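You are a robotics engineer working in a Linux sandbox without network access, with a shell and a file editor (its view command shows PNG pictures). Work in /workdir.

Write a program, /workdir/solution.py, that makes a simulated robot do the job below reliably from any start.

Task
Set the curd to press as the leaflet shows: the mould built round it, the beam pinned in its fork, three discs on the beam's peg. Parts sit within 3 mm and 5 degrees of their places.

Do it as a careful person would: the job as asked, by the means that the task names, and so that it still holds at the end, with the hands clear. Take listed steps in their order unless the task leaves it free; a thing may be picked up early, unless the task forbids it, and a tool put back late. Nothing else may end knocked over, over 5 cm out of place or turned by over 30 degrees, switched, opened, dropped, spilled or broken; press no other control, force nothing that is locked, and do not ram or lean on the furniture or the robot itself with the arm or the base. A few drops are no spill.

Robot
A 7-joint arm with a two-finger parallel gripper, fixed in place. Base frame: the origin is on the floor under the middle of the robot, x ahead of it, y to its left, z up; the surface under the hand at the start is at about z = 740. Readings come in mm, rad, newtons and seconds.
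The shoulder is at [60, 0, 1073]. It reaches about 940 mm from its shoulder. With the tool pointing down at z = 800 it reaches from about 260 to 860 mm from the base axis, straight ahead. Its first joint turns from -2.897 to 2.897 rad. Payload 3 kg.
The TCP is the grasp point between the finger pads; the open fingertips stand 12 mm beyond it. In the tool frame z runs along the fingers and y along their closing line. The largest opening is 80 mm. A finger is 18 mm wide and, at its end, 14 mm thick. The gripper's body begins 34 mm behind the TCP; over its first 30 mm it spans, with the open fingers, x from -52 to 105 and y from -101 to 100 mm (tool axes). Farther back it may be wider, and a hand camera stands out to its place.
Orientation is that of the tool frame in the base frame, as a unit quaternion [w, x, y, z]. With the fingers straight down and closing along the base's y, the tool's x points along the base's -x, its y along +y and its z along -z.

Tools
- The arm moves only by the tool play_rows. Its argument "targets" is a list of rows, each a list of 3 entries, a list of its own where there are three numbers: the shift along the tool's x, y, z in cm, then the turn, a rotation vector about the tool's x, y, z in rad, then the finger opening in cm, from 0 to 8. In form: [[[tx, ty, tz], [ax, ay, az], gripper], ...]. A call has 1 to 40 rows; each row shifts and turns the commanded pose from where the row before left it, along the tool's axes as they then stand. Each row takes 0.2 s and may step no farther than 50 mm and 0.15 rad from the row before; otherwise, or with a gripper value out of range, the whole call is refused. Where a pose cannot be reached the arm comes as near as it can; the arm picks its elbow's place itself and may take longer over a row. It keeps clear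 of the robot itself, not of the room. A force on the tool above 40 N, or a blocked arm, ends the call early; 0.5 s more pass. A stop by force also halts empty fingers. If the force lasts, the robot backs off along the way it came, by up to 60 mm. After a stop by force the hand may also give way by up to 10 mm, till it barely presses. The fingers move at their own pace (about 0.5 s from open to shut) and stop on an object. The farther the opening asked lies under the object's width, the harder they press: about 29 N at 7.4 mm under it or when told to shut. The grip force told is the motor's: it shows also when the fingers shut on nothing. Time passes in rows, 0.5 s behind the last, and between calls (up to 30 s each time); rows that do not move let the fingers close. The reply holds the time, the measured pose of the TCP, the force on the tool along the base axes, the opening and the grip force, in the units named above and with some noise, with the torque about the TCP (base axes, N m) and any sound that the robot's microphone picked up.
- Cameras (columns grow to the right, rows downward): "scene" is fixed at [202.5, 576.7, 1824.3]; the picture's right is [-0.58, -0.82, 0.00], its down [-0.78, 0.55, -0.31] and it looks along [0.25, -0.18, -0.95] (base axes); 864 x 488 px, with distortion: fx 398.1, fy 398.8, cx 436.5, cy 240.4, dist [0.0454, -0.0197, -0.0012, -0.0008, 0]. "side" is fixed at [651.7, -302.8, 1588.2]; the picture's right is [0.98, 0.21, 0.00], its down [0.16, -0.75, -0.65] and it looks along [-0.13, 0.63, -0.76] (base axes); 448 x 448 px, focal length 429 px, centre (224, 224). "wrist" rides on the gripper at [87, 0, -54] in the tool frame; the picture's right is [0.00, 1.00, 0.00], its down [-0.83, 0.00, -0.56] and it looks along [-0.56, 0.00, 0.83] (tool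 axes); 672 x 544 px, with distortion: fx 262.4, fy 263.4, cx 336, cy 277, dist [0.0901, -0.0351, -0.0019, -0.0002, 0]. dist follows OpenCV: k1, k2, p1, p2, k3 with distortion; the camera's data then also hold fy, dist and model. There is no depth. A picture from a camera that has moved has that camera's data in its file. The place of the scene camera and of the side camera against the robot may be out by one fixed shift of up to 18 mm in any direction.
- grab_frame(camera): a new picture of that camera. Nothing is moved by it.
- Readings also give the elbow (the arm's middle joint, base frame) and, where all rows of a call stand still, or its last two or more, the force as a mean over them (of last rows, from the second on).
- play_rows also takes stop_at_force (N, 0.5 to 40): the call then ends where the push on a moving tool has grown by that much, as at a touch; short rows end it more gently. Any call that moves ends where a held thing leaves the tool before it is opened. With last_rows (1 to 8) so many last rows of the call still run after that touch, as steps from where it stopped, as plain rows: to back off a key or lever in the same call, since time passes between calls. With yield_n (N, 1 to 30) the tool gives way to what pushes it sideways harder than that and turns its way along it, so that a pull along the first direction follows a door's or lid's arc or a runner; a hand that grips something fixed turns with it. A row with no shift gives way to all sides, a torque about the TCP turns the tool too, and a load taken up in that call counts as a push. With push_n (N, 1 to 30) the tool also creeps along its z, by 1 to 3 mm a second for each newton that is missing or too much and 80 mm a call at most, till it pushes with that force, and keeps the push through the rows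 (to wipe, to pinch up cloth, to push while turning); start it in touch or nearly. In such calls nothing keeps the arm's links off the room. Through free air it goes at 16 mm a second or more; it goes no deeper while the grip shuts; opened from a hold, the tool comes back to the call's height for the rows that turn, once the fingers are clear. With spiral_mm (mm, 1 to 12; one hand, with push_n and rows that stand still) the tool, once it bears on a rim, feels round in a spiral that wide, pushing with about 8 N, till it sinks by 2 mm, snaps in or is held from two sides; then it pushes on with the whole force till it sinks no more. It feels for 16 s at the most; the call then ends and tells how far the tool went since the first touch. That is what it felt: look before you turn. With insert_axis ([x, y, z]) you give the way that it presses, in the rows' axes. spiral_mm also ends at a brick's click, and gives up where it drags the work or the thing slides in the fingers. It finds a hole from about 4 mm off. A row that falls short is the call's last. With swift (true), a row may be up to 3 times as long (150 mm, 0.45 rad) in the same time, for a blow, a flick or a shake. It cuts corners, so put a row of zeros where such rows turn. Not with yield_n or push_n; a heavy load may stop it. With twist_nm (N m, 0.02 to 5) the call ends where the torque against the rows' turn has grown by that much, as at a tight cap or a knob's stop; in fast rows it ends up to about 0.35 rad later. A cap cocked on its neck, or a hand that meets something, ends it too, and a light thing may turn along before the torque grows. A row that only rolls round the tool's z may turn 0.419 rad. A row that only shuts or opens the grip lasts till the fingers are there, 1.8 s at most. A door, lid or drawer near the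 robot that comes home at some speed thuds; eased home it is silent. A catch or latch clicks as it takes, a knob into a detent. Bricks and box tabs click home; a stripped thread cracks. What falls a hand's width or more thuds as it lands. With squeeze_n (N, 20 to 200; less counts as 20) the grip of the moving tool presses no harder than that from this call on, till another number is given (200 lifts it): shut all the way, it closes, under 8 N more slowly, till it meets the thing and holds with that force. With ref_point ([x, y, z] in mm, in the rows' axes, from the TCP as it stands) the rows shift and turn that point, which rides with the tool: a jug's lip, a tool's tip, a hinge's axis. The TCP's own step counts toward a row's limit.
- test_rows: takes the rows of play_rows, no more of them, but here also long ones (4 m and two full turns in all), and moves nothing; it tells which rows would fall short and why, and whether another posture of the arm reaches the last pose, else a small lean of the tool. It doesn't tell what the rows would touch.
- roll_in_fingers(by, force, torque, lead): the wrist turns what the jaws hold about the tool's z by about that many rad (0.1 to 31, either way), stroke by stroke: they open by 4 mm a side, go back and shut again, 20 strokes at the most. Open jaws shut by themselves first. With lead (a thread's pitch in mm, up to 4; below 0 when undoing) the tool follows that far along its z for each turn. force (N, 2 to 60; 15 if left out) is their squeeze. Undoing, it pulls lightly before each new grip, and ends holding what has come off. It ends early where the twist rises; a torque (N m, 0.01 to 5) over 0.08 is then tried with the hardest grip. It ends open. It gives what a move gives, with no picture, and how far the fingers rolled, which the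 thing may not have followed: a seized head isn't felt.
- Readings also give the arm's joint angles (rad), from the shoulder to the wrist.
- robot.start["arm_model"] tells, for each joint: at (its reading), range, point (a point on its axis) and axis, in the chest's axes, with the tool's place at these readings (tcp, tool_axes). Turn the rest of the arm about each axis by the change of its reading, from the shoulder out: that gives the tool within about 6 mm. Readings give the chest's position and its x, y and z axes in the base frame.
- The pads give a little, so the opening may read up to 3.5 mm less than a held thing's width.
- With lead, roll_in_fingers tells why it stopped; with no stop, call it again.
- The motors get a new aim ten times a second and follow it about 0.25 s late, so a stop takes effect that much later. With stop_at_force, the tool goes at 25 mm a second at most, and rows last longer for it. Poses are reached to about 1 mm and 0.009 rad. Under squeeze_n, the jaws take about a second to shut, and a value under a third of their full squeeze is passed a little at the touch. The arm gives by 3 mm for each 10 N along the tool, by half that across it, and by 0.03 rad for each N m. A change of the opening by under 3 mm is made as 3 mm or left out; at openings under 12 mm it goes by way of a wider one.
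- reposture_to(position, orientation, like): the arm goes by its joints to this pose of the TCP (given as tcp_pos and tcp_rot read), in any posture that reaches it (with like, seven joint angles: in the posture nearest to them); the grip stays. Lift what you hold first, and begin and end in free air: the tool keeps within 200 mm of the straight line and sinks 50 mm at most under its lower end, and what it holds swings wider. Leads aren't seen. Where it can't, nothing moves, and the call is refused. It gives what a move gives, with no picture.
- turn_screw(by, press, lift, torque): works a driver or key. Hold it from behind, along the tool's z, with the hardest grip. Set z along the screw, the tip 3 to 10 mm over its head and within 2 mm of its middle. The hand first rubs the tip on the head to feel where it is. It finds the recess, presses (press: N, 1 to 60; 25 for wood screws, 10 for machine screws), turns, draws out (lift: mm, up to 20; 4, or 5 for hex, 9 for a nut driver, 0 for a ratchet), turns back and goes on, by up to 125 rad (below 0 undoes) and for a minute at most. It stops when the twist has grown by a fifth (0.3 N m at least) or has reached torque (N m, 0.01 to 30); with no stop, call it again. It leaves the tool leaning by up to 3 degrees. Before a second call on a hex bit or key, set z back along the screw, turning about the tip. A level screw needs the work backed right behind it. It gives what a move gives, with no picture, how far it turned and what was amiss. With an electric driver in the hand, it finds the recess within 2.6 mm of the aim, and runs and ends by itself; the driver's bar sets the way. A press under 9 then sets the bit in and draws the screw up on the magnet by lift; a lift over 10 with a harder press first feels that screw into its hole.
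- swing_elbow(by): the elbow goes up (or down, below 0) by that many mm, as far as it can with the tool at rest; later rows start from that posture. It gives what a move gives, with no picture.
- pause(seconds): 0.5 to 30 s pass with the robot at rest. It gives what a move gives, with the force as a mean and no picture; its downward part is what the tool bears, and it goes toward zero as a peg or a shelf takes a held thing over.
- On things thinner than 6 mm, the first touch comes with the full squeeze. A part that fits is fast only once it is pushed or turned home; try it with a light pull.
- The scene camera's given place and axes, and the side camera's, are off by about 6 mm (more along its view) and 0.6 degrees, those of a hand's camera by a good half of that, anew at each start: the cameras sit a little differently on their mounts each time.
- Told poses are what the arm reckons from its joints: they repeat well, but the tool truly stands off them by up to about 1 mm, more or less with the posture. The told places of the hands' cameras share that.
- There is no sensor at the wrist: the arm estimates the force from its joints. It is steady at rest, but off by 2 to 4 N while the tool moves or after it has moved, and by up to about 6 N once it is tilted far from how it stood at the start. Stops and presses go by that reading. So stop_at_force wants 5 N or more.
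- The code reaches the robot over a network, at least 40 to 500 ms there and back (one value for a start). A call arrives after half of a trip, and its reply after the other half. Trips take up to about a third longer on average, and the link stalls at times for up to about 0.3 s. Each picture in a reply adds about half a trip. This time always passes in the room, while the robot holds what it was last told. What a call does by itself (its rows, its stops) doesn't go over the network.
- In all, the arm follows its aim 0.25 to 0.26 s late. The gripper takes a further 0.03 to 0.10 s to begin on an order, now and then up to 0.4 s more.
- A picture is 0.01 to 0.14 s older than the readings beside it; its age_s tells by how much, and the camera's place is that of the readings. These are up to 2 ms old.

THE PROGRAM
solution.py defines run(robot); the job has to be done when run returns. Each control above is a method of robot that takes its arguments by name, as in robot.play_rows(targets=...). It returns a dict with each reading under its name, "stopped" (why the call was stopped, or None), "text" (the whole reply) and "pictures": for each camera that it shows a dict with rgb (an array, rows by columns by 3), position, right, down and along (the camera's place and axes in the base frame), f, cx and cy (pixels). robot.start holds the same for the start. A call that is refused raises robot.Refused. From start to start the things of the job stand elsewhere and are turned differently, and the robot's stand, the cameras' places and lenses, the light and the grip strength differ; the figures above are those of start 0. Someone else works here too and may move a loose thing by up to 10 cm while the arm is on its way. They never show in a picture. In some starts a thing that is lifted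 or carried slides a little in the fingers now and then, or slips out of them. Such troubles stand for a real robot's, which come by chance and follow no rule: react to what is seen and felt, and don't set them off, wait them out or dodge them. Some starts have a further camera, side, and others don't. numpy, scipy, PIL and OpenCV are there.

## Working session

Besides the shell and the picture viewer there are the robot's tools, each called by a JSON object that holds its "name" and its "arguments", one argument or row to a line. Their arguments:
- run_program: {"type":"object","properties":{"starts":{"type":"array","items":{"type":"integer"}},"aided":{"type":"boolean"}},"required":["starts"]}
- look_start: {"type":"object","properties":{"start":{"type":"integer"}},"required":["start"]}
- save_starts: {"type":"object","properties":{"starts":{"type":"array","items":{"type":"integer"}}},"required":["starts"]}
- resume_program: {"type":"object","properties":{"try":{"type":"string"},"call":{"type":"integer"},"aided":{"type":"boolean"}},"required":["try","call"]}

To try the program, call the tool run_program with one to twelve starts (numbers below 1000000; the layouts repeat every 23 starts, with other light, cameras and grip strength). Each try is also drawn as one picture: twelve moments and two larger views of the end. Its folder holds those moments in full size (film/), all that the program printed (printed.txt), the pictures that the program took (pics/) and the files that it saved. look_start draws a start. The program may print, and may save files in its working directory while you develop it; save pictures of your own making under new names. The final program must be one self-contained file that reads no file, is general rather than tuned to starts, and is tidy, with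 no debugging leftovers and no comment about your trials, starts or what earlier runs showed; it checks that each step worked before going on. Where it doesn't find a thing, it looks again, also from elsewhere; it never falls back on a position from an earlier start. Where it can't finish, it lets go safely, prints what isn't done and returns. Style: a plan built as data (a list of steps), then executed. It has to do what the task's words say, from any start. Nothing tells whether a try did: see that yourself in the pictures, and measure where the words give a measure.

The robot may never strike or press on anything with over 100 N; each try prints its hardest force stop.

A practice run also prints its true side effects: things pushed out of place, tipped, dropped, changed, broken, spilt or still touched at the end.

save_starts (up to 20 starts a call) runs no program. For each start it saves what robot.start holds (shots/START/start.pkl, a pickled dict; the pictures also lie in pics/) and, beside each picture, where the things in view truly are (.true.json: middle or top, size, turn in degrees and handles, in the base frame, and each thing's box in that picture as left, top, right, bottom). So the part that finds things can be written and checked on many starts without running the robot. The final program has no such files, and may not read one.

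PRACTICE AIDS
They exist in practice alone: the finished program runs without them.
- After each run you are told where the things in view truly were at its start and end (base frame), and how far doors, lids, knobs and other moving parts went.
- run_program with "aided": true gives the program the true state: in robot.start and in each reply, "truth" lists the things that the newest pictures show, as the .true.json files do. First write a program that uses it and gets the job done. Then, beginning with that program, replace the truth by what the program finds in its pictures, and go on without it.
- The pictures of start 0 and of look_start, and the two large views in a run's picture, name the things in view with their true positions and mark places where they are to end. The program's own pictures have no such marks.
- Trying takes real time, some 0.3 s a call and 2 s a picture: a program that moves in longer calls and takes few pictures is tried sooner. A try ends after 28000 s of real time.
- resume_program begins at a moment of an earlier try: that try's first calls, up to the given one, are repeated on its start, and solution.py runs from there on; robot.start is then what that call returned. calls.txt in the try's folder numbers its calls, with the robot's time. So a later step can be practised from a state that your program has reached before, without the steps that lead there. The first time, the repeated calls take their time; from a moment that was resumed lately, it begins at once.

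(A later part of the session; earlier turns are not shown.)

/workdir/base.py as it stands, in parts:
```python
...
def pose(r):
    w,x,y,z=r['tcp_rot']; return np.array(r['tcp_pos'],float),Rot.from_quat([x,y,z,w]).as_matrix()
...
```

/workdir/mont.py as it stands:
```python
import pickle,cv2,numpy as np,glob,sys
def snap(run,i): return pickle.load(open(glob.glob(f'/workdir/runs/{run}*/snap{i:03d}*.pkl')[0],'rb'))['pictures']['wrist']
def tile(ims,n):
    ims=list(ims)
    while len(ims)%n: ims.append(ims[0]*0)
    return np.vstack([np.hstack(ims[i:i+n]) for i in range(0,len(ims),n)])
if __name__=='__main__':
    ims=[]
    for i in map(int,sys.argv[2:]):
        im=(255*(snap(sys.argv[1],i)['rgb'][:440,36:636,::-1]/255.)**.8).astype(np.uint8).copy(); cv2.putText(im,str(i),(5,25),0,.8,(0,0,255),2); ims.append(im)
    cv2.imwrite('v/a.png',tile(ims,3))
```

View /workdir/v/a.png

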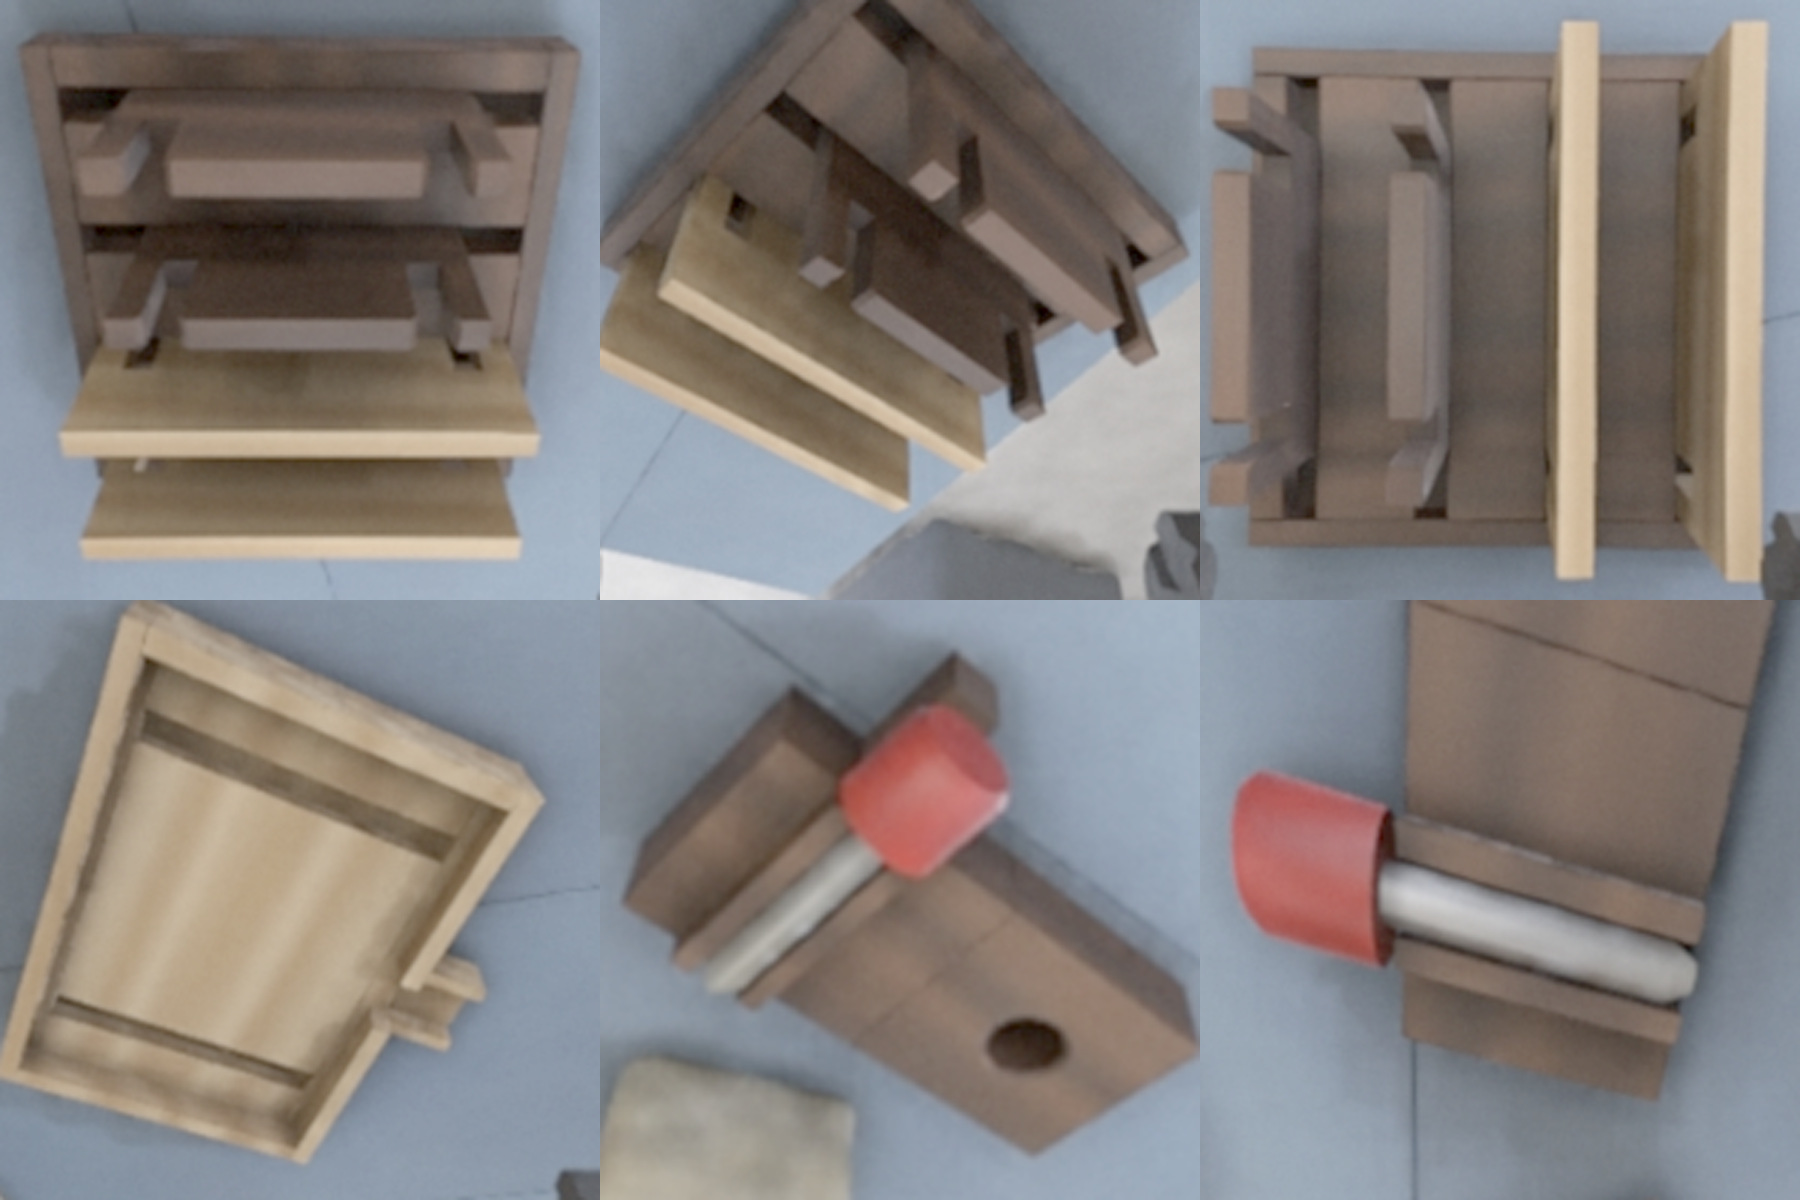

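```bash
mkdir -p /workdir/src; cd /workdir; cat > src/a_geo.py <<'E'
import cv2
import numpy as np
from scipy.spatial.transform import Rotation

# ---------------------------------------------------------------- poses (4 x 4 matrices, mm and rad)


def unit(v):
    v = np.asarray(v, float)
    return v / np.maximum(np.linalg.norm(v, axis=-1, keepdims=True), 1e-12)


def wrap(angle, period=2 * np.pi):
    return (angle + period / 2) % period - period / 2


def frame(pos=(0, 0, 0), rot=(0, 0, 0)):
    """Pose from a position and a rotation vector or matrix."""
    T = np.eye(4)
    rot = np.asarray(rot, float)
    T[:3, :3] = rot if rot.ndim == 2 else cv2.Rodrigues(rot)[0]
    T[:3, 3] = pos
    return T


def flat(x, y, z, yaw=0.0):
    return frame((x, y, z), (0, 0, yaw))


def inv(T):
    return frame(-T[:3, :3].T @ T[:3, 3], T[:3, :3].T)


def apply(T, points):
    return np.asarray(points, float) @ T[:3, :3].T + T[:3, 3]


def rotvec(R):
    return Rotation.from_matrix(R[:3, :3]).as_rotvec()


def yaw_of(T):
    return np.arctan2(T[1, 0] - T[0, 1], T[0, 0] + T[1, 1])


def shifted(T, by):
    return frame(T[:3, 3] + by, T[:3, :3])


def raised(T, dz):
    return shifted(T, (0, 0, dz))


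def nudged(T, step):
    """T moved by step[:3] and turned about its own origin by step[3:], both in the outer axes."""
    return frame(T[:3, 3] + step[:3], frame(rot=step[3:])[:3, :3] @ T[:3, :3])


def offset(T, ref):
    """The step by which ref has to be nudged to become T."""
    return np.r_[T[:3, 3] - ref[:3, 3], rotvec(T[:3, :3] @ ref[:3, :3].T)]


# ---------------------------------------------------------------- shapes


class Round:
    """A cylinder or cone from `foot` along a coordinate axis."""

    def __init__(self, foot, length, radius, top_radius=None, axis=2):
        self.foot, self.length = np.array(foot, float), length
        self.radii = (radius, radius if top_radius is None else top_radius)
        self.axis, self.u, self.v = np.roll(np.eye(3), -axis, 0)

    def depth(self, P):
        """Signed distance, below zero inside."""
        d = P - self.foot
        h = d @ self.axis
        radius = np.interp(h, (0, self.length), self.radii)
        return outside(np.stack([np.hypot(d @ self.u, d @ self.v) - radius,
                                 np.abs(h - self.length / 2) - self.length / 2], -1))

    def rims(self):
        """Points, tangents and two cross directions of both end circles."""
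        for h, radius in zip((0, self.length), self.radii):
            a = np.linspace(0, 2 * np.pi, int(np.clip(round(radius / 2) * 6, 24, 72)), endpoint=False)
            out = np.outer(np.cos(a), self.u) + np.outer(np.sin(a), self.v)
            yield self.foot + h * self.axis + radius * out, np.cross(self.axis, out), out, self.axis + 0 * out

    def outline(self, eye):
        """Points and tangents of the two side lines seen from `eye`."""
        d = eye - self.foot
        radius, slope = self.radii[0], (self.radii[1] - self.radii[0]) / self.length
        ratio = (radius + slope * (d @ self.axis)) / max(np.hypot(d @ self.u, d @ self.v), 1e-6)
        h = np.linspace(0.1, 0.9, int(self.length / 2.5) + 2) * self.length
        for side in (-1, 1) if abs(ratio) < 1 else ():
            a = np.arctan2(d @ self.v, d @ self.u) + side * np.arccos(ratio)
            out = np.cos(a) * self.u + np.sin(a) * self.v
            line = self.axis + slope * out
            yield self.foot + radius * out + np.outer(h, line), unit(line) + 0 * h[:, None]

    def entry(self, eye, rays, shrink):
        """Where each ray enters and leaves, in ray lengths."""
        e = eye - self.foot
        eu, ev, eh = e @ self.u, e @ self.v, e @ self.axis
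        du, dv, dh = rays @ self.u, rays @ self.v, rays @ self.axis + 1e-9
        a, b = du * du + dv * dv + 1e-9, eu * du + ev * dv
        disc = b * b - a * (eu * eu + ev * ev - (min(self.radii) - shrink) ** 2)
        root = np.sqrt(np.maximum(disc, 0))
        h0, h1 = (shrink - eh) / dh, (self.length - shrink - eh) / dh
        return (np.maximum((-b - root) / a, np.minimum(h0, h1)),
                np.where(disc > 0, np.minimum((root - b) / a, np.maximum(h0, h1)), -np.inf))


def outside(q):
    return np.linalg.norm(np.maximum(q, 0), axis=-1) + np.minimum(q.max(-1), 0)


class Shape:
    """Boxes (x0, x1, y0, y1, z0, z1) and rounds, less round holes."""

    def __init__(self, boxes=(), rounds=(), holes=(), spacing=3.0):
        spans = np.sort(np.array(boxes, float).reshape(-1, 3, 2), 2)
        self.lo, self.hi = spans[:, :, 0], spans[:, :, 1]
        self.rounds, self.holes, self.spacing = list(rounds), list(holes), spacing
        lines = list(self.lines())
        P, tangent, u, v = (np.vstack(part) for part in zip(*lines))
        line = np.concatenate([np.full(len(found[0]), i) for i, found in enumerate(lines)])
        filled = sum(self.depth(P + 0.2 * (a * u + b * v)) < 0 for a in (-1, 1) for b in (-1, 1))
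        self.sharp = filled % 2 == 1
        self.points, self.tangents, self.line = P[self.sharp], tangent[self.sharp], line[self.sharp]
        self.convex = filled[self.sharp] == 1
        self.bounds = np.array([P.min(0), P.max(0)])
        self.centre = self.bounds.mean(0)
        self.radius = np.linalg.norm(P - self.centre, axis=1).max()

    def lines(self):
        for lo, hi in zip(self.lo, self.hi):
            for k in range(3):
                along, u, v = np.roll(np.eye(3), -k, 0)
                n = max(2, int(round((hi[k] - lo[k]) / self.spacing)))
                steps = (np.arange(n)[:, None] + 0.5) / n * along
                for corner in (0 * u, u, v, u + v):
                    yield lo + (steps + corner) * (hi - lo), along + 0 * steps, u + 0 * steps, v + 0 * steps
        for piece in self.rounds + self.holes:
            yield from piece.rims()

    def depth(self, P):
        """Signed distance of points from the surface, below zero inside."""
        d = np.full(len(P), np.inf)
        if len(self.lo):
            d = outside(np.abs(P[:, None] - (self.lo + self.hi) / 2) - (self.hi - self.lo) / 2).min(1)
        for piece in self.rounds:
            d = np.minimum(d, piece.depth(P))
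        for hole in self.holes:
            d = np.maximum(d, -hole.depth(P))
        return d

    def edges(self, eye):
        """Points, tangents and line numbers of all creases and of the outlines seen from `eye`."""
        parts = [(self.points, self.tangents, self.line)]
        for piece in self.rounds:
            for P, tangent in piece.outline(eye):
                parts.append((P, tangent, np.full(len(P), 1000 + len(parts))))
        return [np.concatenate(part) for part in zip(*parts)]

    def hit(self, eye, rays, shrink=0.0):
        """How many ray lengths from `eye` each ray meets the shape; inf where it misses."""
        first = np.full(len(rays), np.inf)
        aim = self.centre - eye
        near = np.flatnonzero((unit(rays) @ aim) ** 2 > aim @ aim - self.radius ** 2)
        rays, spans = rays[near], []
        for lo, hi in zip(self.lo + shrink, self.hi - shrink):
            a, b = (lo - eye)[:, None] / (rays.T + 1e-9), (hi - eye)[:, None] / (rays.T + 1e-9)
            spans.append((np.minimum(a, b).max(0), np.maximum(a, b).min(0)))
        spans += [piece.entry(eye, rays, shrink) for piece in self.rounds]
        for enter, leave in spans:
            first[near] = np.minimum(first[near], np.where((enter < leave) & (enter > 0), enter, np.inf))
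        return first


E
cat > src/c_view.py <<'E'
# ---------------------------------------------------------------- pictures and model fits

CAMERA = frame((87, 0, -54), Rotation.from_matrix(
    [[0, -0.8267, -0.5627], [1, 0, 0], [0, -0.5627, 0.8267]]).as_matrix())
FINGER = Shape([(-11.5, 11.5, -0.6, 17, -13, 13.5), (-13, 13, 0, 23, -24, -6), (-14, 14, 0, 32, -40, -19)])
PALM = Shape([(-30, 21, -104, 104, -100, -33)])
HALF_TURN = flat(0, 0, 0, np.pi)


def hand_bodies(tool, width):
    return [(PALM, tool)] + [(FINGER, tool @ side @ flat(0, width / 2, 0)) for side in (np.eye(4), HALF_TURN)]


class View:
    """One picture with its camera. `mount` is the camera's true pose in the frame it is told to have."""

    def __init__(self, picture, width=None, mount=None):
        self.rgb = cv2.GaussianBlur(np.asarray(picture["rgb"], np.float32), (0, 0), 0.6)
        axes = np.array([picture[k] for k in ("right", "down", "along")], float).T
        self.told = frame(picture["position"], Rotation.from_matrix(axes).as_matrix())
        self.focal = np.array([picture["f"], picture.get("fy", picture["f"])], float)
        self.middle = np.array([picture["cx"], picture["cy"]], float) + PIXEL_ORIGIN
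        self.dist = np.array(picture.get("dist", np.zeros(5)), float)
        self.size = np.array(self.rgb.shape[1::-1])
        self.width, self.tool = width, self.told @ inv(CAMERA)
        self.hand = [] if width is None else hand_bodies(self.tool, width)
        self.set_mount(np.eye(4) if mount is None else mount)

    def set_mount(self, mount):
        self.pose = self.told @ mount
        self.eye = self.pose[:3, 3]

    def project(self, P):
        """Pixels of points; points behind or far beside the camera land far outside the picture."""
        local = (P - self.eye) @ self.pose[:3, :3]
        xy = local[..., :2] / np.maximum(local[..., 2:], 1e-3)
        x, y = xy[..., 0], xy[..., 1]
        r2 = np.minimum(x * x + y * y, 3.0)
        k1, k2, p1, p2, k3 = self.dist
        gain = 1 + r2 * (k1 + r2 * (k2 + r2 * k3))
        x, y = np.clip(x, -9, 9), np.clip(y, -9, 9)
        bent = np.stack([x * gain + 2 * p1 * x * y + p2 * (r2 + 2 * x * x),
                         y * gain + 2 * p2 * x * y + p1 * (r2 + 2 * y * y)], -1)
        return bent * self.focal + self.middle

    def rays(self, pixels):
        norm = (np.asarray(pixels, float).reshape(-1, 1, 2) - self.middle) / self.focal
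        xy = cv2.undistortPoints(norm, np.eye(3), self.dist).reshape(-1, 2)
        return np.c_[xy, np.ones(len(xy))] @ self.pose[:3, :3].T

    def inside(self, pixels, margin=4):
        return ((pixels > margin) & (pixels < self.size - 1 - margin)).all(-1)

    def sample(self, pixels, image=None):
        """Interpolated values at an array of pixels."""
        image = self.rgb if image is None else image
        count = pixels[..., 0].size
        grid = np.zeros((-(-max(count, 1) // 1024) * 1024, 2), np.float32)
        grid[:count] = pixels.reshape(-1, 2)
        values = cv2.remap(image, grid.reshape(-1, 1024, 2), None, cv2.INTER_LINEAR, borderMode=cv2.BORDER_REPLICATE)
        return values.reshape(len(grid), -1)[:count].reshape(pixels.shape[:-1] + image.shape[2:])

    def sees(self, P, bodies):
        """Which points lie in the picture with none of the bodies, nor the hand, before them."""
        free = self.inside(self.project(P))
        for shape, T in list(bodies) + self.hand:
            ahead = np.flatnonzero(free)
            back = inv(T)
            free[ahead] = shape.hit(apply(back, self.eye), (P[ahead] - self.eye) @ T[:3, :3], 0.25) > 1
        return free

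    def normals(self, P, tangents):
        """Pixels of edge points and the unit normals of the edges there."""
        pixels = self.project(P)
        along = unit(self.project(P + 0.1 * tangents) - pixels)
        return pixels, np.stack([-along[..., 1], along[..., 0]], -1)

    def contrast(self, pixels, normals, line, reach):
        """Edge strength across each point at half-pixel steps, pooled with its neighbours on the line."""
        steps = np.arange(-2 * reach - 2, 2 * reach + 3) / 2
        across = pixels[:, None] + steps[:, None] * normals[:, None]
        along = (normals[:, ::-1] * (1, -1))[:, None]
        profile = sum(self.sample(across + k * along) for k in (-1.2, 0, 1.2)) / 3
        slope = profile[:, 2:] - profile[:, :-2]
        pooled, count = slope.copy(), np.ones(len(slope))
        joined = np.flatnonzero((line[1:] == line[:-1]) & (np.linalg.norm(np.diff(pixels, axis=0), axis=1) < 16))
        for a, b in ((joined, joined + 1), (joined + 1, joined)):
            pooled[a] += slope[b]
            count[a] += 1
        level = profile.mean((1, 2)) + 40
        return steps[1:-1], np.linalg.norm(pooled, axis=2) / (count * level)[:, None]

    def find_edges(self, pixels, normals, line, reach):
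        """Offset (px) to the most likely picture edge along each normal, and a weight for it."""
        steps, strength = self.contrast(pixels, normals, line, reach)
        left, mid, right = strength[:, :-2], strength[:, 1:-1], strength[:, 2:]
        trust = np.clip(mid / EDGE_FLOOR - 1, 0, None)
        trust = np.where((mid >= left) & (mid > right), trust / (trust + 2), 0)
        best = (trust * np.exp(-0.5 * (steps[1:-1] / (0.6 * reach)) ** 2)).argmax(1)
        a, b, c, trust = (values[np.arange(len(best)), best] for values in (left, mid, right, trust))
        return steps[1:-1][best] + np.clip(0.25 * (a - c) / np.minimum(a - 2 * b + c, -1e-9), -0.25, 0.25), trust


PIXEL_ORIGIN = 0.0
EDGE_FLOOR = 0.02

E
cat > meas.py <<'E'
# offline measurement of dimensions
import sys,pickle,glob
exec(open('/workdir/src/a_geo.py').read()); exec(open('/workdir/src/c_view.py').read())
from mont import snap,tile
def mir(b,ax):
    b=list(b); c=list(b); c[2*ax],c[2*ax+1]=-b[2*ax+1],-b[2*ax]; return [tuple(b),tuple(c)]
def base(d):
    X,Y,w=d['X'],d['Y'],d['w']
    return Shape([(d['px0'],d['px1'],d['py0'],d['py1'],0,d['pz']),(-X,X,-Y,Y,d['pz'],d['fz']),*mir((X-w,X,-Y,Y,d['fz'],d['rz']),0),(-X+w,X-w,Y-w,Y,d['fz'],d['rz']),*mir((d['gap'],X-w,-Y,-Y+w,d['fz'],d['rz']),0),
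      (d['qx0'],d['qx1'],-d['qy'],d['qy'],d['pz'],d['sz']),*mir((d['qx0'],d['qx1'],d['sy'],d['qy'],d['sz'],d['qz']),1)],
      [Round((x,y,d['pz']),.6,d['sr']) for x in (d['sx0'],d['sx1']) for y in (d['sy0'],d['sy1'])],
      [Round((0,d['ry'],d['rb']),d['pz']-d['rb'],d['rr']),Round((d['hx'],-d['qy'],d['hz']),2*d['qy'],d['hr'],axis=1)])
def drain(d):
    X,Y,w,g0,g1=d['X'],d['Y'],d['w'],d['g0'],d['g1']
    return Shape([(-X,X,-Y,Y,0,d['gz']),(-g0,g0,-Y+w,Y-w,d['gz'],d['fz']),*mir((g1,X-w,-Y+w,Y-w,d['gz'],d['fz']),0),*mir((X-w,X,-Y,Y,d['gz'],d['h']),0),(-X+w,X-w,Y-w,Y,d['gz'],d['h']),
      *mir((d['si'],X-w,-Y,-Y+w,d['gz'],d['h']),0),(-d['si'],d['si'],-Y,-Y+w,d['gz'],d['fz']),(-d['si'],d['si'],-d['sl'],-Y,d['sb'],d['sf']),*mir((d['si'],d['so'],-d['sl'],-Y,d['sb'],d['sh']),0)])
def short(d):
    t=d['t']; return Shape([(-d['L'],d['L'],-t,t,0,d['sz']),(-d['s0'],d['s0'],-t,t,d['sz'],d['h']),*mir((d['s1'],d['L'],-t,t,d['sz'],d['h']),0)])
def long(d):
    t=d['t']; return Shape([(-d['L'],d['L'],-t,t,d['sz'],d['h']),(-d['s0'],d['s0'],-t,t,0,d['sz']),*mir((d['s1'],d['L'],-t,t,0,d['sz']),0)])
def rack(d):
    X,Y,w,s=d['X'],d['Y'],d['w'],d['s']; c=[-1.5*d['p'],-.5*d['p'],.5*d['p'],1.5*d['p']]; e=[-Y]+[v for k in c for v in (k-s,k+s)]+[Y]
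    return Shape([(-X,X,-Y,Y,0,6),*mir((X-w,X,-Y,Y,6,d['h']),0)]+[(-X+w,X-w,e[i],e[i+1],6,d['h']) for i in range(0,10,2)])
def beam(d): return Shape([(-d['L'],d['L'],-d['t'],d['t'],0,d['h'])],[Round((d['px'],0,d['h']),d['pl'],d['pr'])],[Round((d['hx'],-d['t'],d['hz']),2*d['t'],d['hr'],axis=1)])
def beaker(d): return Shape([],[Round((0,0,0),d['h'],d['r0'],d['r1'])],[Round((0,0,3),d['h']-3,d['r0']-2,d['ri'])])
def disc(d): return Shape([],[Round((0,0,0),d['h'],d['r'])],[Round((0,0,0),d['h'],d['ri'])])
def peg(d): return Shape([],[Round((0,0,0),d['s'],d['rs']),Round((0,0,d['s']),d['h']-d['s'],d['r'])])
def lid(d): return Shape([(-d['X'],d['X'],-d['Y'],d['Y'],0,d['t'])],[Round((0,0,d['t']),d['h']-d['t'],d['r'])],[Round((0,0,d['t']+4),d['h']-d['t']-4,d['ri'])])
def pin(d): return Shape([],[Round((0,-d['hl'],0),d['hl'],d['R'],axis=1),Round((0,0,0),d['l'],d['r'],axis=1)])
def curd(d): return Shape([(-d['X'],d['X'],-d['Y'],d['Y'],0,d['h'])])
def rest(d): return Shape([(-50,50,d['y0'],d['y1'],0,d['h']),(30-d['a1'],30-d['a0'],d['y0'],d['y1'],d['h'],d['h2']),(30+d['a0'],30+d['a1'],d['y0'],d['y1'],d['h'],d['h2']),(30-d['b'],30+d['b'],d['y2'],d['y0'],0,d['h3'])],[],[Round((d['hx'],d['hy'],5),d['h']-5,d['hr'])])
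F=dict(base=base,drain=drain,short=short,long=long,rack=rack,beam=beam,beaker=beaker,disc=disc,peg=peg,lid=lid,pin=pin,rest=rest,curd=curd)
D=dict(base=dict(X=84,Y=61,w=6,px0=-190,px1=100,py0=-123,py1=69,pz=14,fz=52,rz=60,gap=20,qx0=-177,qx1=-141,qy=20,sy=9.3,sz=172,qz=198,sx0=-178,sx1=88,sy0=-112,sy1=58,sr=4.5,ry=-93,rb=9,rr=22,hx=-159,hz=184,hr=5),
 drain=dict(X=75,Y=53,w=6,g0=44,g1=53,gz=5,fz=12,h=25,si=9,so=13,sl=80,sb=8,sf=11,sh=20),short=dict(t=4,L=45,sz=37,s0=27.5,s1=37,h=67),long=dict(t=4,L=63,sz=30,s0=44,s1=53,h=60),
 rack=dict(X=72,Y=71.5,w=8,s=4.5,p=38,h=20),beam=dict(L=160,t=8,h=24,px=145,pl=45,pr=4.5,hx=-145,hz=12,hr=5),beaker=dict(h=44,r0=21,r1=26,ri=24),disc=dict(h=12,r=27,ri=6),peg=dict(s=12,rs=6.5,h=43,r=11),
 lid=dict(X=44,Y=27,t=10,h=30,r=13,ri=7.5),pin=dict(hl=18,R=9.5,l=44,r=4),curd=dict(X=42,Y=25,h=42),rest=dict(y0=-22,y1=22,h=18,a0=5,a1=9,h2=24,b=5,y2=-44,h3=12,hx=-25,hy=0,hr=7.5))
rad=np.radians
def R2(a,x,y): a=rad(a); return np.array([np.cos(a)*x-np.sin(a)*y,np.sin(a)*x+np.cos(a)*y])
O=[['base',flat(480,222,740,rad(-90))],['drain',flat(*(np.array([688,426])+R2(148,0,13.5)),740,rad(148))],['short',flat(363,506,746,rad(-14))],['short',flat(372,543,746,rad(-14))],['long',flat(382,580,746,rad(-14))],['long',flat(391,617,746,rad(-14))],
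 ['rack',flat(377,562,740,rad(-14))],['beam',flat(306,238,740,rad(-93))],['beaker',flat(630,240,740)],['disc',flat(312,5,740)],['disc',flat(518,70,740)],['disc',flat(329,-176,740)],['peg',flat(590,75,740)],['lid',flat(456,-222,740,rad(-56))],
 ['pin',flat(*(np.array([419,-125])+R2(-92,0,-14)),762,rad(-92))],['rest',flat(*(np.array([419,-95])+R2(-92,0,11)),740,rad(-92))],['curd',flat(525,-83,740,rad(-159))]]
def draw(v,bodies,k=2,crop=None):
    im=cv2.resize((255*(v.rgb[:,:,::-1]/255)**.7).astype(np.uint8),None,fx=k,fy=k,interpolation=cv2.INTER_CUBIC)
    for sh,T in bodies:
        P,t,l=sh.edges(apply(inv(T),v.eye)); P=apply(T,P); ok=v.sees(P,bodies)
        for u in v.project(P[ok]): cv2.circle(im,tuple(np.round(((u+.5)*k-.5)*16).astype(int)),12,(0,255,0),-1,cv2.LINE_AA,4)
    if crop: x,y,w=crop; im=im[max(0,y-w)*k:(y+w)*k,max(0,x-w)*k:(x+w)*k]
    return im
def perturbed(kind,key,eps):
    # same sampling as the nominal shape
    d=dict(D[kind]); d[key]+=eps; return F[kind](d)
def solve(V,state,reach,free_dims,sig=1.,intr=False):
    S={k:F[k](D[k]) for k in F}; bodies=[(S[k],T) for k,T in O]
    keys=[(k,q) for k in free_dims for q in D[k]]; EPS=1e-4
    PS={}
    for k,q in keys:
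        for e in (EPS,-EPS):
            s=perturbed(k,q,e)
            if len(s.points)==len(S[k].points) and np.abs(s.points-S[k].points).max()<.01: PS[k,q]=(s,e);break
    no=len(O); n=10+6*no+len(keys)+6*len(V); H=np.zeros((n,n)); g=np.zeros(n); tot=[]
    for iv,v in enumerate(V):
        v.focal=v.f0*(1+state['intr'][0]); v.middle=v.m0+state['intr'][1:3]; v.dist=v.d0+[state['intr'][3],0,0,0,0]
        v.told=nudged(v.t0,state['dv'][iv]); v.set_mount(state['mount'])
        for io,(k,T) in enumerate(O):
            if k=='curd': continue
            eye=apply(inv(T),v.eye); L,t,line=S[k].edges(eye); P=apply(T,L); ok=v.sees(P,bodies)&(np.linalg.norm(P-v.eye,axis=1)<420)
            if ok.sum()<5: continue
            P=P[ok]; px,nn=v.normals(P,t[ok]@T[:3,:3].T); r,w=v.find_edges(px,nn,line[ok],reach)
            G=np.stack([((v.project(P+e*.01)-px)*nn).sum(1)/.01 for e in np.eye(3)],1)
            w=w/(1+(r/(sig))**2)**2; J=np.zeros((len(P),n))
            Gc=G@v.pose[:3,:3]; Pc=apply(inv(v.pose),P); J[:,:3]=-Gc; J[:,3:6]=-np.cross(Pc,Gc)
            J[:,6]=((px-v.middle)*nn).sum(1); J[:,7:9]=nn; J[:,9]=J[:,6]*(((px-v.middle)/v.focal)**2).sum(1)
            J[:,10+6*io:13+6*io]=G; J[:,13+6*io:16+6*io]=np.cross(P-T[:3,3],G)
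            for j,(kk,q) in enumerate(keys):
                if kk==k and (kk,q) in PS:
                    s,e=PS[kk,q]; L2=s.edges(eye)[0]
                    if len(L2)==len(L): J[:,10+6*no+j]=((((L2-L)[ok]/e)@T[:3,:3].T)*G).sum(1)
            b=10+6*no+len(keys)+6*iv; J[:,b:b+3]=-G; J[:,b+3:b+6]=-np.cross(P-v.eye,G)
            H+=J.T@(J*w[:,None]); g+=J.T@(w*r); tot.append((r,w))
    pr=np.r_[[.1]*3,[1e3]*3,([1e3,.1,.1,1e3] if intr else [1e12]*4),np.concatenate([[.01,.01,.01 if k=='pin' else 1e7,1e11,1e11,10 if k not in('disc','peg','beaker') else 1e9] for k,T in O]),[.5]*len(keys),np.tile([40,40,40,2e7,2e7,2e7],len(V))]
    g[n-6*len(V):]-=pr[n-6*len(V):]*state['dv'].ravel()
    x=np.linalg.solve(H+np.diag(pr),g)
    state['mount']=state['mount']@frame(x[:3],x[3:6]); state['intr']+=x[6:10]; state['dv']+=x[n-6*len(V):].reshape(-1,6)
    for io,o in enumerate(O): o[1]=nudged(o[1],x[10+6*io:16+6*io])
    sd=np.sqrt(np.diag(np.linalg.inv(H+np.diag(pr))))
    for j,(k,q) in enumerate(keys): D[k][q]+=float(np.clip(x[10+6*no+j],-1.5,1.5)); state['sd'][k,q]=sd[10+6*no+j]
    r=np.concatenate([a for a,b in tot]); w=np.concatenate([b for a,b in tot]); return np.sqrt((w*r*r).sum()/w.sum()),w.mean()
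def views(run,ids):
    V=[View(snap(run,i),80) for i in ids]
    for v in V: v.f0,v.m0,v.d0,v.t0=v.focal,v.middle,v.dist,v.told
    return V
def report(st):
    print('mount',offset(st['mount'],np.eye(4)).round(4),'intr',st['intr'].round(4),'dv',st['dv'].std(0).round(4))
    for k in D: print(k,' '.join('%s=%.1f%s'%(q,x,'?' if st['sd'].get((k,q),0)>.25 else '') for q,x in D[k].items()))
    print([(k,T[:3,3].round(1).tolist(),round(np.degrees(yaw_of(T)),1)) for k,T in O])
if __name__=='__main__':
    V=views('007',range(39)); st=dict(mount=np.eye(4),intr=np.zeros(4),dv=np.zeros((39,6)),sd={})
    for reach,sig in ((8,5),(8,4),(6,3),(5,2)): print(solve(V,st,reach,[],sig))
    for reach,sig in ((6,3),(6,3),(5,2),(5,2),(4,1.5),(4,1.5),(3,1),(3,1),(3,.7)): print(solve(V,st,reach,[k for k in F if k!='curd'],sig,reach<5))
    report(st); pickle.dump((D,O,st),open('meas.pkl','wb'))
    B=[(F[k](D[k]),T) for k,T in O]
    cv2.imwrite('v/a.png',tile([cv2.resize(draw(V[i],B,4,c),(600,600),interpolation=cv2.INTER_AREA) for i,c in ((8,(230,190,185)),(13,(336,277,110)),(17,(340,260,105)),(28,(270,260,130)),(30,(290,200,160)),(6,(400,210,205)))],3))
E
time python3 meas.py
```

```text
(np.float64(2.1745927061076706), np.float64(0.4935111290791747))
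(np.float64(1.7744135055128332), np.float64(0.495590041569455))
(np.float64(1.3537022195014905), np.float64(0.48199859658069005))
(np.float64(1.0077305454486998), np.float64(0.41975941877864764))
(np.float64(1.2175936607052944), np.float64(0.5306146364224347))
(np.float64(0.9767925109673056), np.float64(0.6111512453659445))
(np.float64(0.6401164941279369), np.float64(0.6083018564750369))
(np.float64(0.5397519402437686), np.float64(0.6510739653840334))
(np.float64(0.4223608780419873), np.float64(0.6310238264553882))
(np.float64(0.4101163905814634), np.float64(0.6374621695053345))
(np.float64(0.3207293505810679), np.float64(0.5860001970225983))
(np.float64(0.3160930588989417), np.float64(0.592709787196885))
(np.float64(0.25670361212525405), np.float64(0.5382631482150781))
mount [ 2.9102e+00  4.1030e-01 -9.5080e-01 -6.0000e-04  6.0000e-03 -6.4000e-03] intr [ 0.0004 -0.3944 -0.3994 -0.    ] dv [2.364e-01 1.734e-01 2.167e-01 1.000e-04 1.000e-04 1.000e-04]
base X=81.7 Y=61.7 w=5.7 px0=-189.7 px1=99.9 py0=-124.9 py1=70.0 pz=13.7 fz=55.9 rz=62.3 gap=20.5 qx0=-177.9 qx1=-142.3 qy=20.2 sy=8.7 sz=172.5 qz=202.9 sx0=-178.0 sx1=89.9 sy0=-112.9 sy1=58.0 sr=3.8 ry=-93.5 rb=9.0? rr=23.6 hx=-160.2 hz=185.1 hr=4.1
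drain X=74.9 Y=54.9 w=6.0 g0=44.6 g1=53.3 gz=6.4? fz=12.3 h=24.2 si=9.1 so=13.0 sl=77.6? sb=3.7? sf=10.5? sh=18.3?
short t=4.0 L=44.9 sz=35.6 s0=27.5 s1=36.6 h=66.0
long t=4.1 L=62.8 sz=29.8? s0=44.5 s1=53.5 h=58.8
rack X=71.9 Y=71.4 w=7.5 s=4.9 p=37.9 h=18.9
beam L=159.8 t=8.0 h=21.5 px=139.8 pl=45.2 pr=5.0 hx=-146.0? hz=16.1? hr=7.3
beaker h=44.0? r0=21.0? r1=23.5 ri=23.5?
disc h=11.8 r=25.9 ri=6.0
peg s=12.9 rs=5.8 h=41.9 r=10.8
lid X=43.9 Y=26.9 t=12.0 h=30.1 r=14.0 ri=7.2
pin hl=17.1 R=9.3 l=45.0 r=3.7
curd X=42.0 Y=25.0 h=42.0
rest y0=-21.9? y1=21.8? h=17.7 a0=4.8 a1=8.8 h2=23.6 b=4.7 y2=-43.6? h3=12.9? hx=-25.0 hy=-0.3? hr=8.0
[('base', [480.5, 225.3, 740.0], np.float64(-90.0)), ('drain', [682.5, 416.5, 740.0], np.float64(147.7)), ('short', [363.8, 506.7, 746.0], np.float64(-14.2)), ('short', [373.1, 543.4, 746.0], np.float64(-14.3)), ('long', [382.5, 580.4, 746.0], np.float64(-14.3)), ('long', [391.8, 617.2, 746.0], np.float64(-14.3)), ('rack', [377.7, 561.5, 740.0], np.float64(-14.3)), ('beam', [306.8, 238.4, 740.0], np.float64(-92.8)), ('beaker', [629.8, 239.5, 740.0], np.float64(0.0)), ('disc', [312.4, 5.3, 740.0], np.float64(-0.0)), ('disc', [519.0, 69.9, 740.0], np.float64(0.0)), ('disc', [329.6, -175.2, 740.0], np.float64(-0.0)), ('peg', [590.7, 74.9, 740.0], np.float64(0.0)), ('lid', [456.4, -222.1, 740.0], np.float64(-56.5)), ('pin', [405.5, -124.3, 762.0], np.float64(-92.6)), ('rest', [430.1, -95.5, 740.0], np.float64(-92.4)), ('curd', [525.0, -83.0, 740.0], np.float64(-159.0))]
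real	0m34.968s
user	1m1.970s
sys	0m0.652s
```

View /workdir/v/a.png

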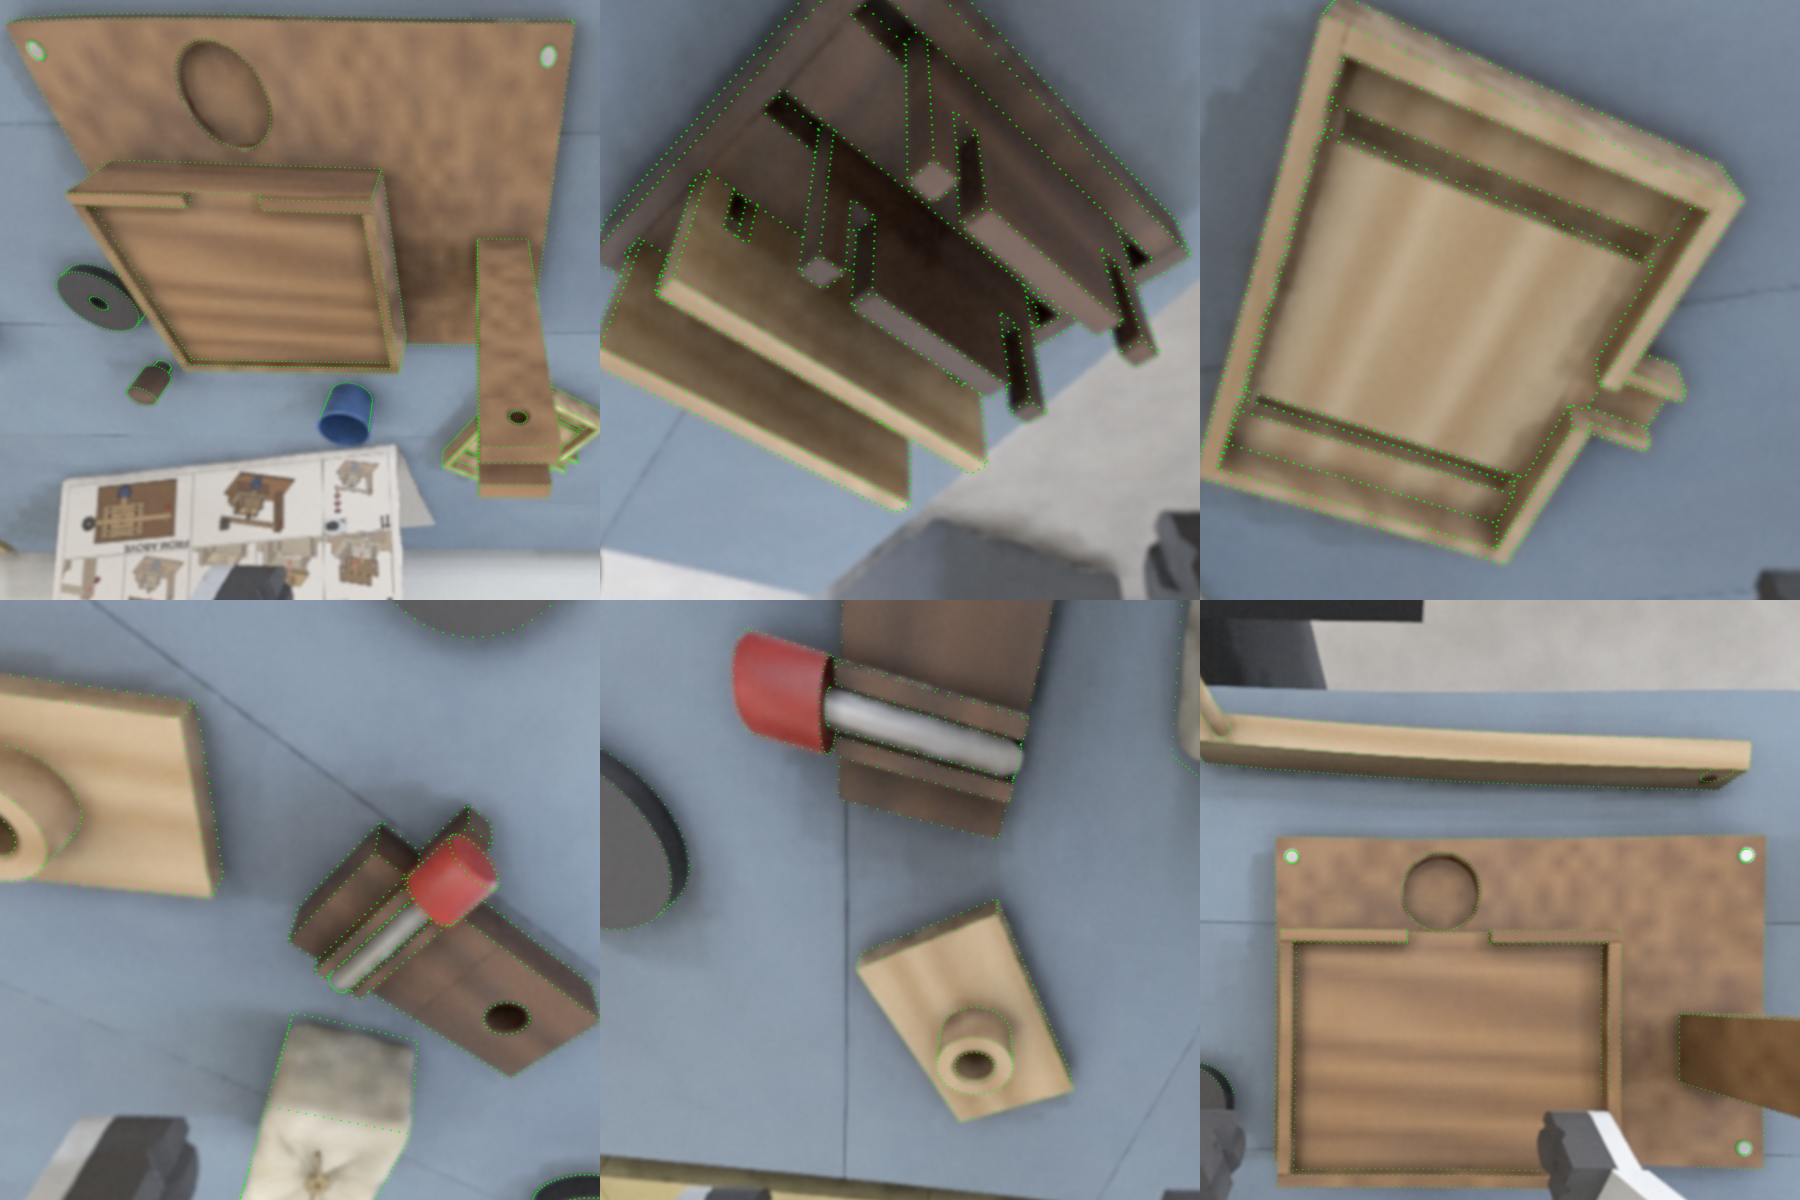

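```bash
cd /workdir; sed -i 's/^PIXEL_ORIGIN = 0.0/PIXEL_ORIGIN = -0.5/' src/c_view.py; cat > meas2.py <<'E'
from meas import *
import meas
D0,O0,st=pickle.load(open('meas.pkl','rb'))
for k in D: D[k].update(D0[k])
O[:]=O0; st['intr'][:]=0
D['beam'].update(h=24,hx=-145,hz=12,hr=4.5); D['beaker'].update(r0=22.5,r1=25.7,ri=23.5); D['disc'].update(r=27); D['rest'].update(y0=-22.01,y1=22.02); D['drain'].update(gz=5.3,sb=6,sl=78); D['base'].update(rb=8)
V=views('007',range(39))
for reach,sig in ((3,1),(2,1),(2,.7),(2,.7),(2,.5),(2,.5),(2,.5)): e=solve(V,st,reach,[k for k in F if k!='curd'],sig,False)
print(e); report(st); pickle.dump((D,O,st),open('meas2.pkl','wb'))
B=[(F[k](D[k]),T) for k,T in O]
def hand(v):
    im=draw(v,[],4)
    for sh,T in v.hand:
        for u in v.project(apply(T,sh.points)): cv2.circle(im,tuple(np.round((u+.5)*4).astype(int)),2,(0,255,0),-1)
    return im[1200:2176,0:976]
cv2.imwrite('v/a.png',tile([cv2.resize(draw(V[i],B,8,c),(500,500),interpolation=cv2.INTER_AREA) for i,c in ((18,(345,270,35)),(7,(140,130,50)),(22,(332,275,50)),(38,(330,277,30)),(8,(363,270,50)))]+[cv2.resize(hand(V[23]),(500,500),interpolation=cv2.INTER_AREA)],3))
E
python3 meas2.py
```

```text
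(np.float64(0.20903011369321384), np.float64(0.4810341200228979))
mount [ 2.8469e+00  4.1490e-01 -8.9440e-01 -3.0000e-04  5.9000e-03 -6.4000e-03] intr [ 0.  0.  0. -0.] dv [2.279e-01 1.565e-01 1.938e-01 1.000e-04 1.000e-04 1.000e-04]
base X=81.7 Y=61.7 w=5.7 px0=-189.7 px1=99.9 py0=-125.0 py1=70.0 pz=13.7 fz=55.9 rz=62.4 gap=20.5 qx0=-177.9 qx1=-142.3 qy=20.2 sy=8.7 sz=172.5? qz=202.9 sx0=-178.1 sx1=89.9 sy0=-112.9 sy1=58.0 sr=3.8 ry=-93.6 rb=8.0? rr=23.7 hx=-160.2 hz=185.3 hr=4.0
drain X=75.0 Y=55.0 w=6.0 g0=44.6 g1=53.3 gz=6.2? fz=12.3 h=24.2 si=9.0 so=13.1 sl=77.7? sb=3.8? sf=10.4? sh=18.3?
short t=4.0 L=44.8 sz=35.6? s0=27.4 s1=36.5 h=66.0
long t=4.1 L=62.8 sz=29.9? s0=44.5 s1=53.4 h=58.9
rack X=71.9 Y=71.3 w=7.6 s=4.9 p=37.8 h=19.0
beam L=159.8 t=8.0 h=21.6 px=139.8 pl=45.3 pr=5.0 hx=-145.0 hz=11.1 hr=4.2
beaker h=43.9 r0=21.8 r1=26.0 ri=23.5
disc h=11.8 r=25.9 ri=6.0
peg s=12.9 rs=5.7 h=41.9 r=10.8
lid X=43.9 Y=26.9 t=12.0 h=30.2 r=14.0 ri=7.2
pin hl=17.0 R=9.4 l=45.1 r=3.7
curd X=42.0 Y=25.0 h=42.0
rest y0=-21.9? y1=21.8? h=17.8 a0=4.9 a1=8.8 h2=23.7 b=4.7 y2=-43.6? h3=13.0? hx=-24.9 hy=-0.3? hr=8.0
[('base', [480.5, 225.3, 740.0], np.float64(-90.0)), ('drain', [682.6, 416.5, 740.0], np.float64(147.7)), ('short', [363.8, 506.7, 746.0], np.float64(-14.2)), ('short', [373.2, 543.4, 746.0], np.float64(-14.3)), ('long', [382.5, 580.4, 746.0], np.float64(-14.3)), ('long', [391.8, 617.2, 746.0], np.float64(-14.3)), ('rack', [377.7, 561.4, 740.0], np.float64(-14.3)), ('beam', [306.8, 238.4, 740.0], np.float64(-92.8)), ('beaker', [630.2, 240.1, 740.0], np.float64(0.0)), ('disc', [312.4, 5.3, 740.0], np.float64(-0.0)), ('disc', [519.0, 69.8, 740.0], np.float64(0.0)), ('disc', [329.6, -175.2, 740.0], np.float64(-0.0)), ('peg', [590.7, 74.9, 740.0], np.float64(0.0)), ('lid',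 [456.3, -222.0, 740.0], np.float64(-56.5)), ('pin', [405.5, -124.3, 762.1], np.float64(-92.7)), ('rest', [430.1, -95.5, 740.0], np.float64(-92.4)), ('curd', [525.0, -83.0, 740.0], np.float64(-159.0))]
```

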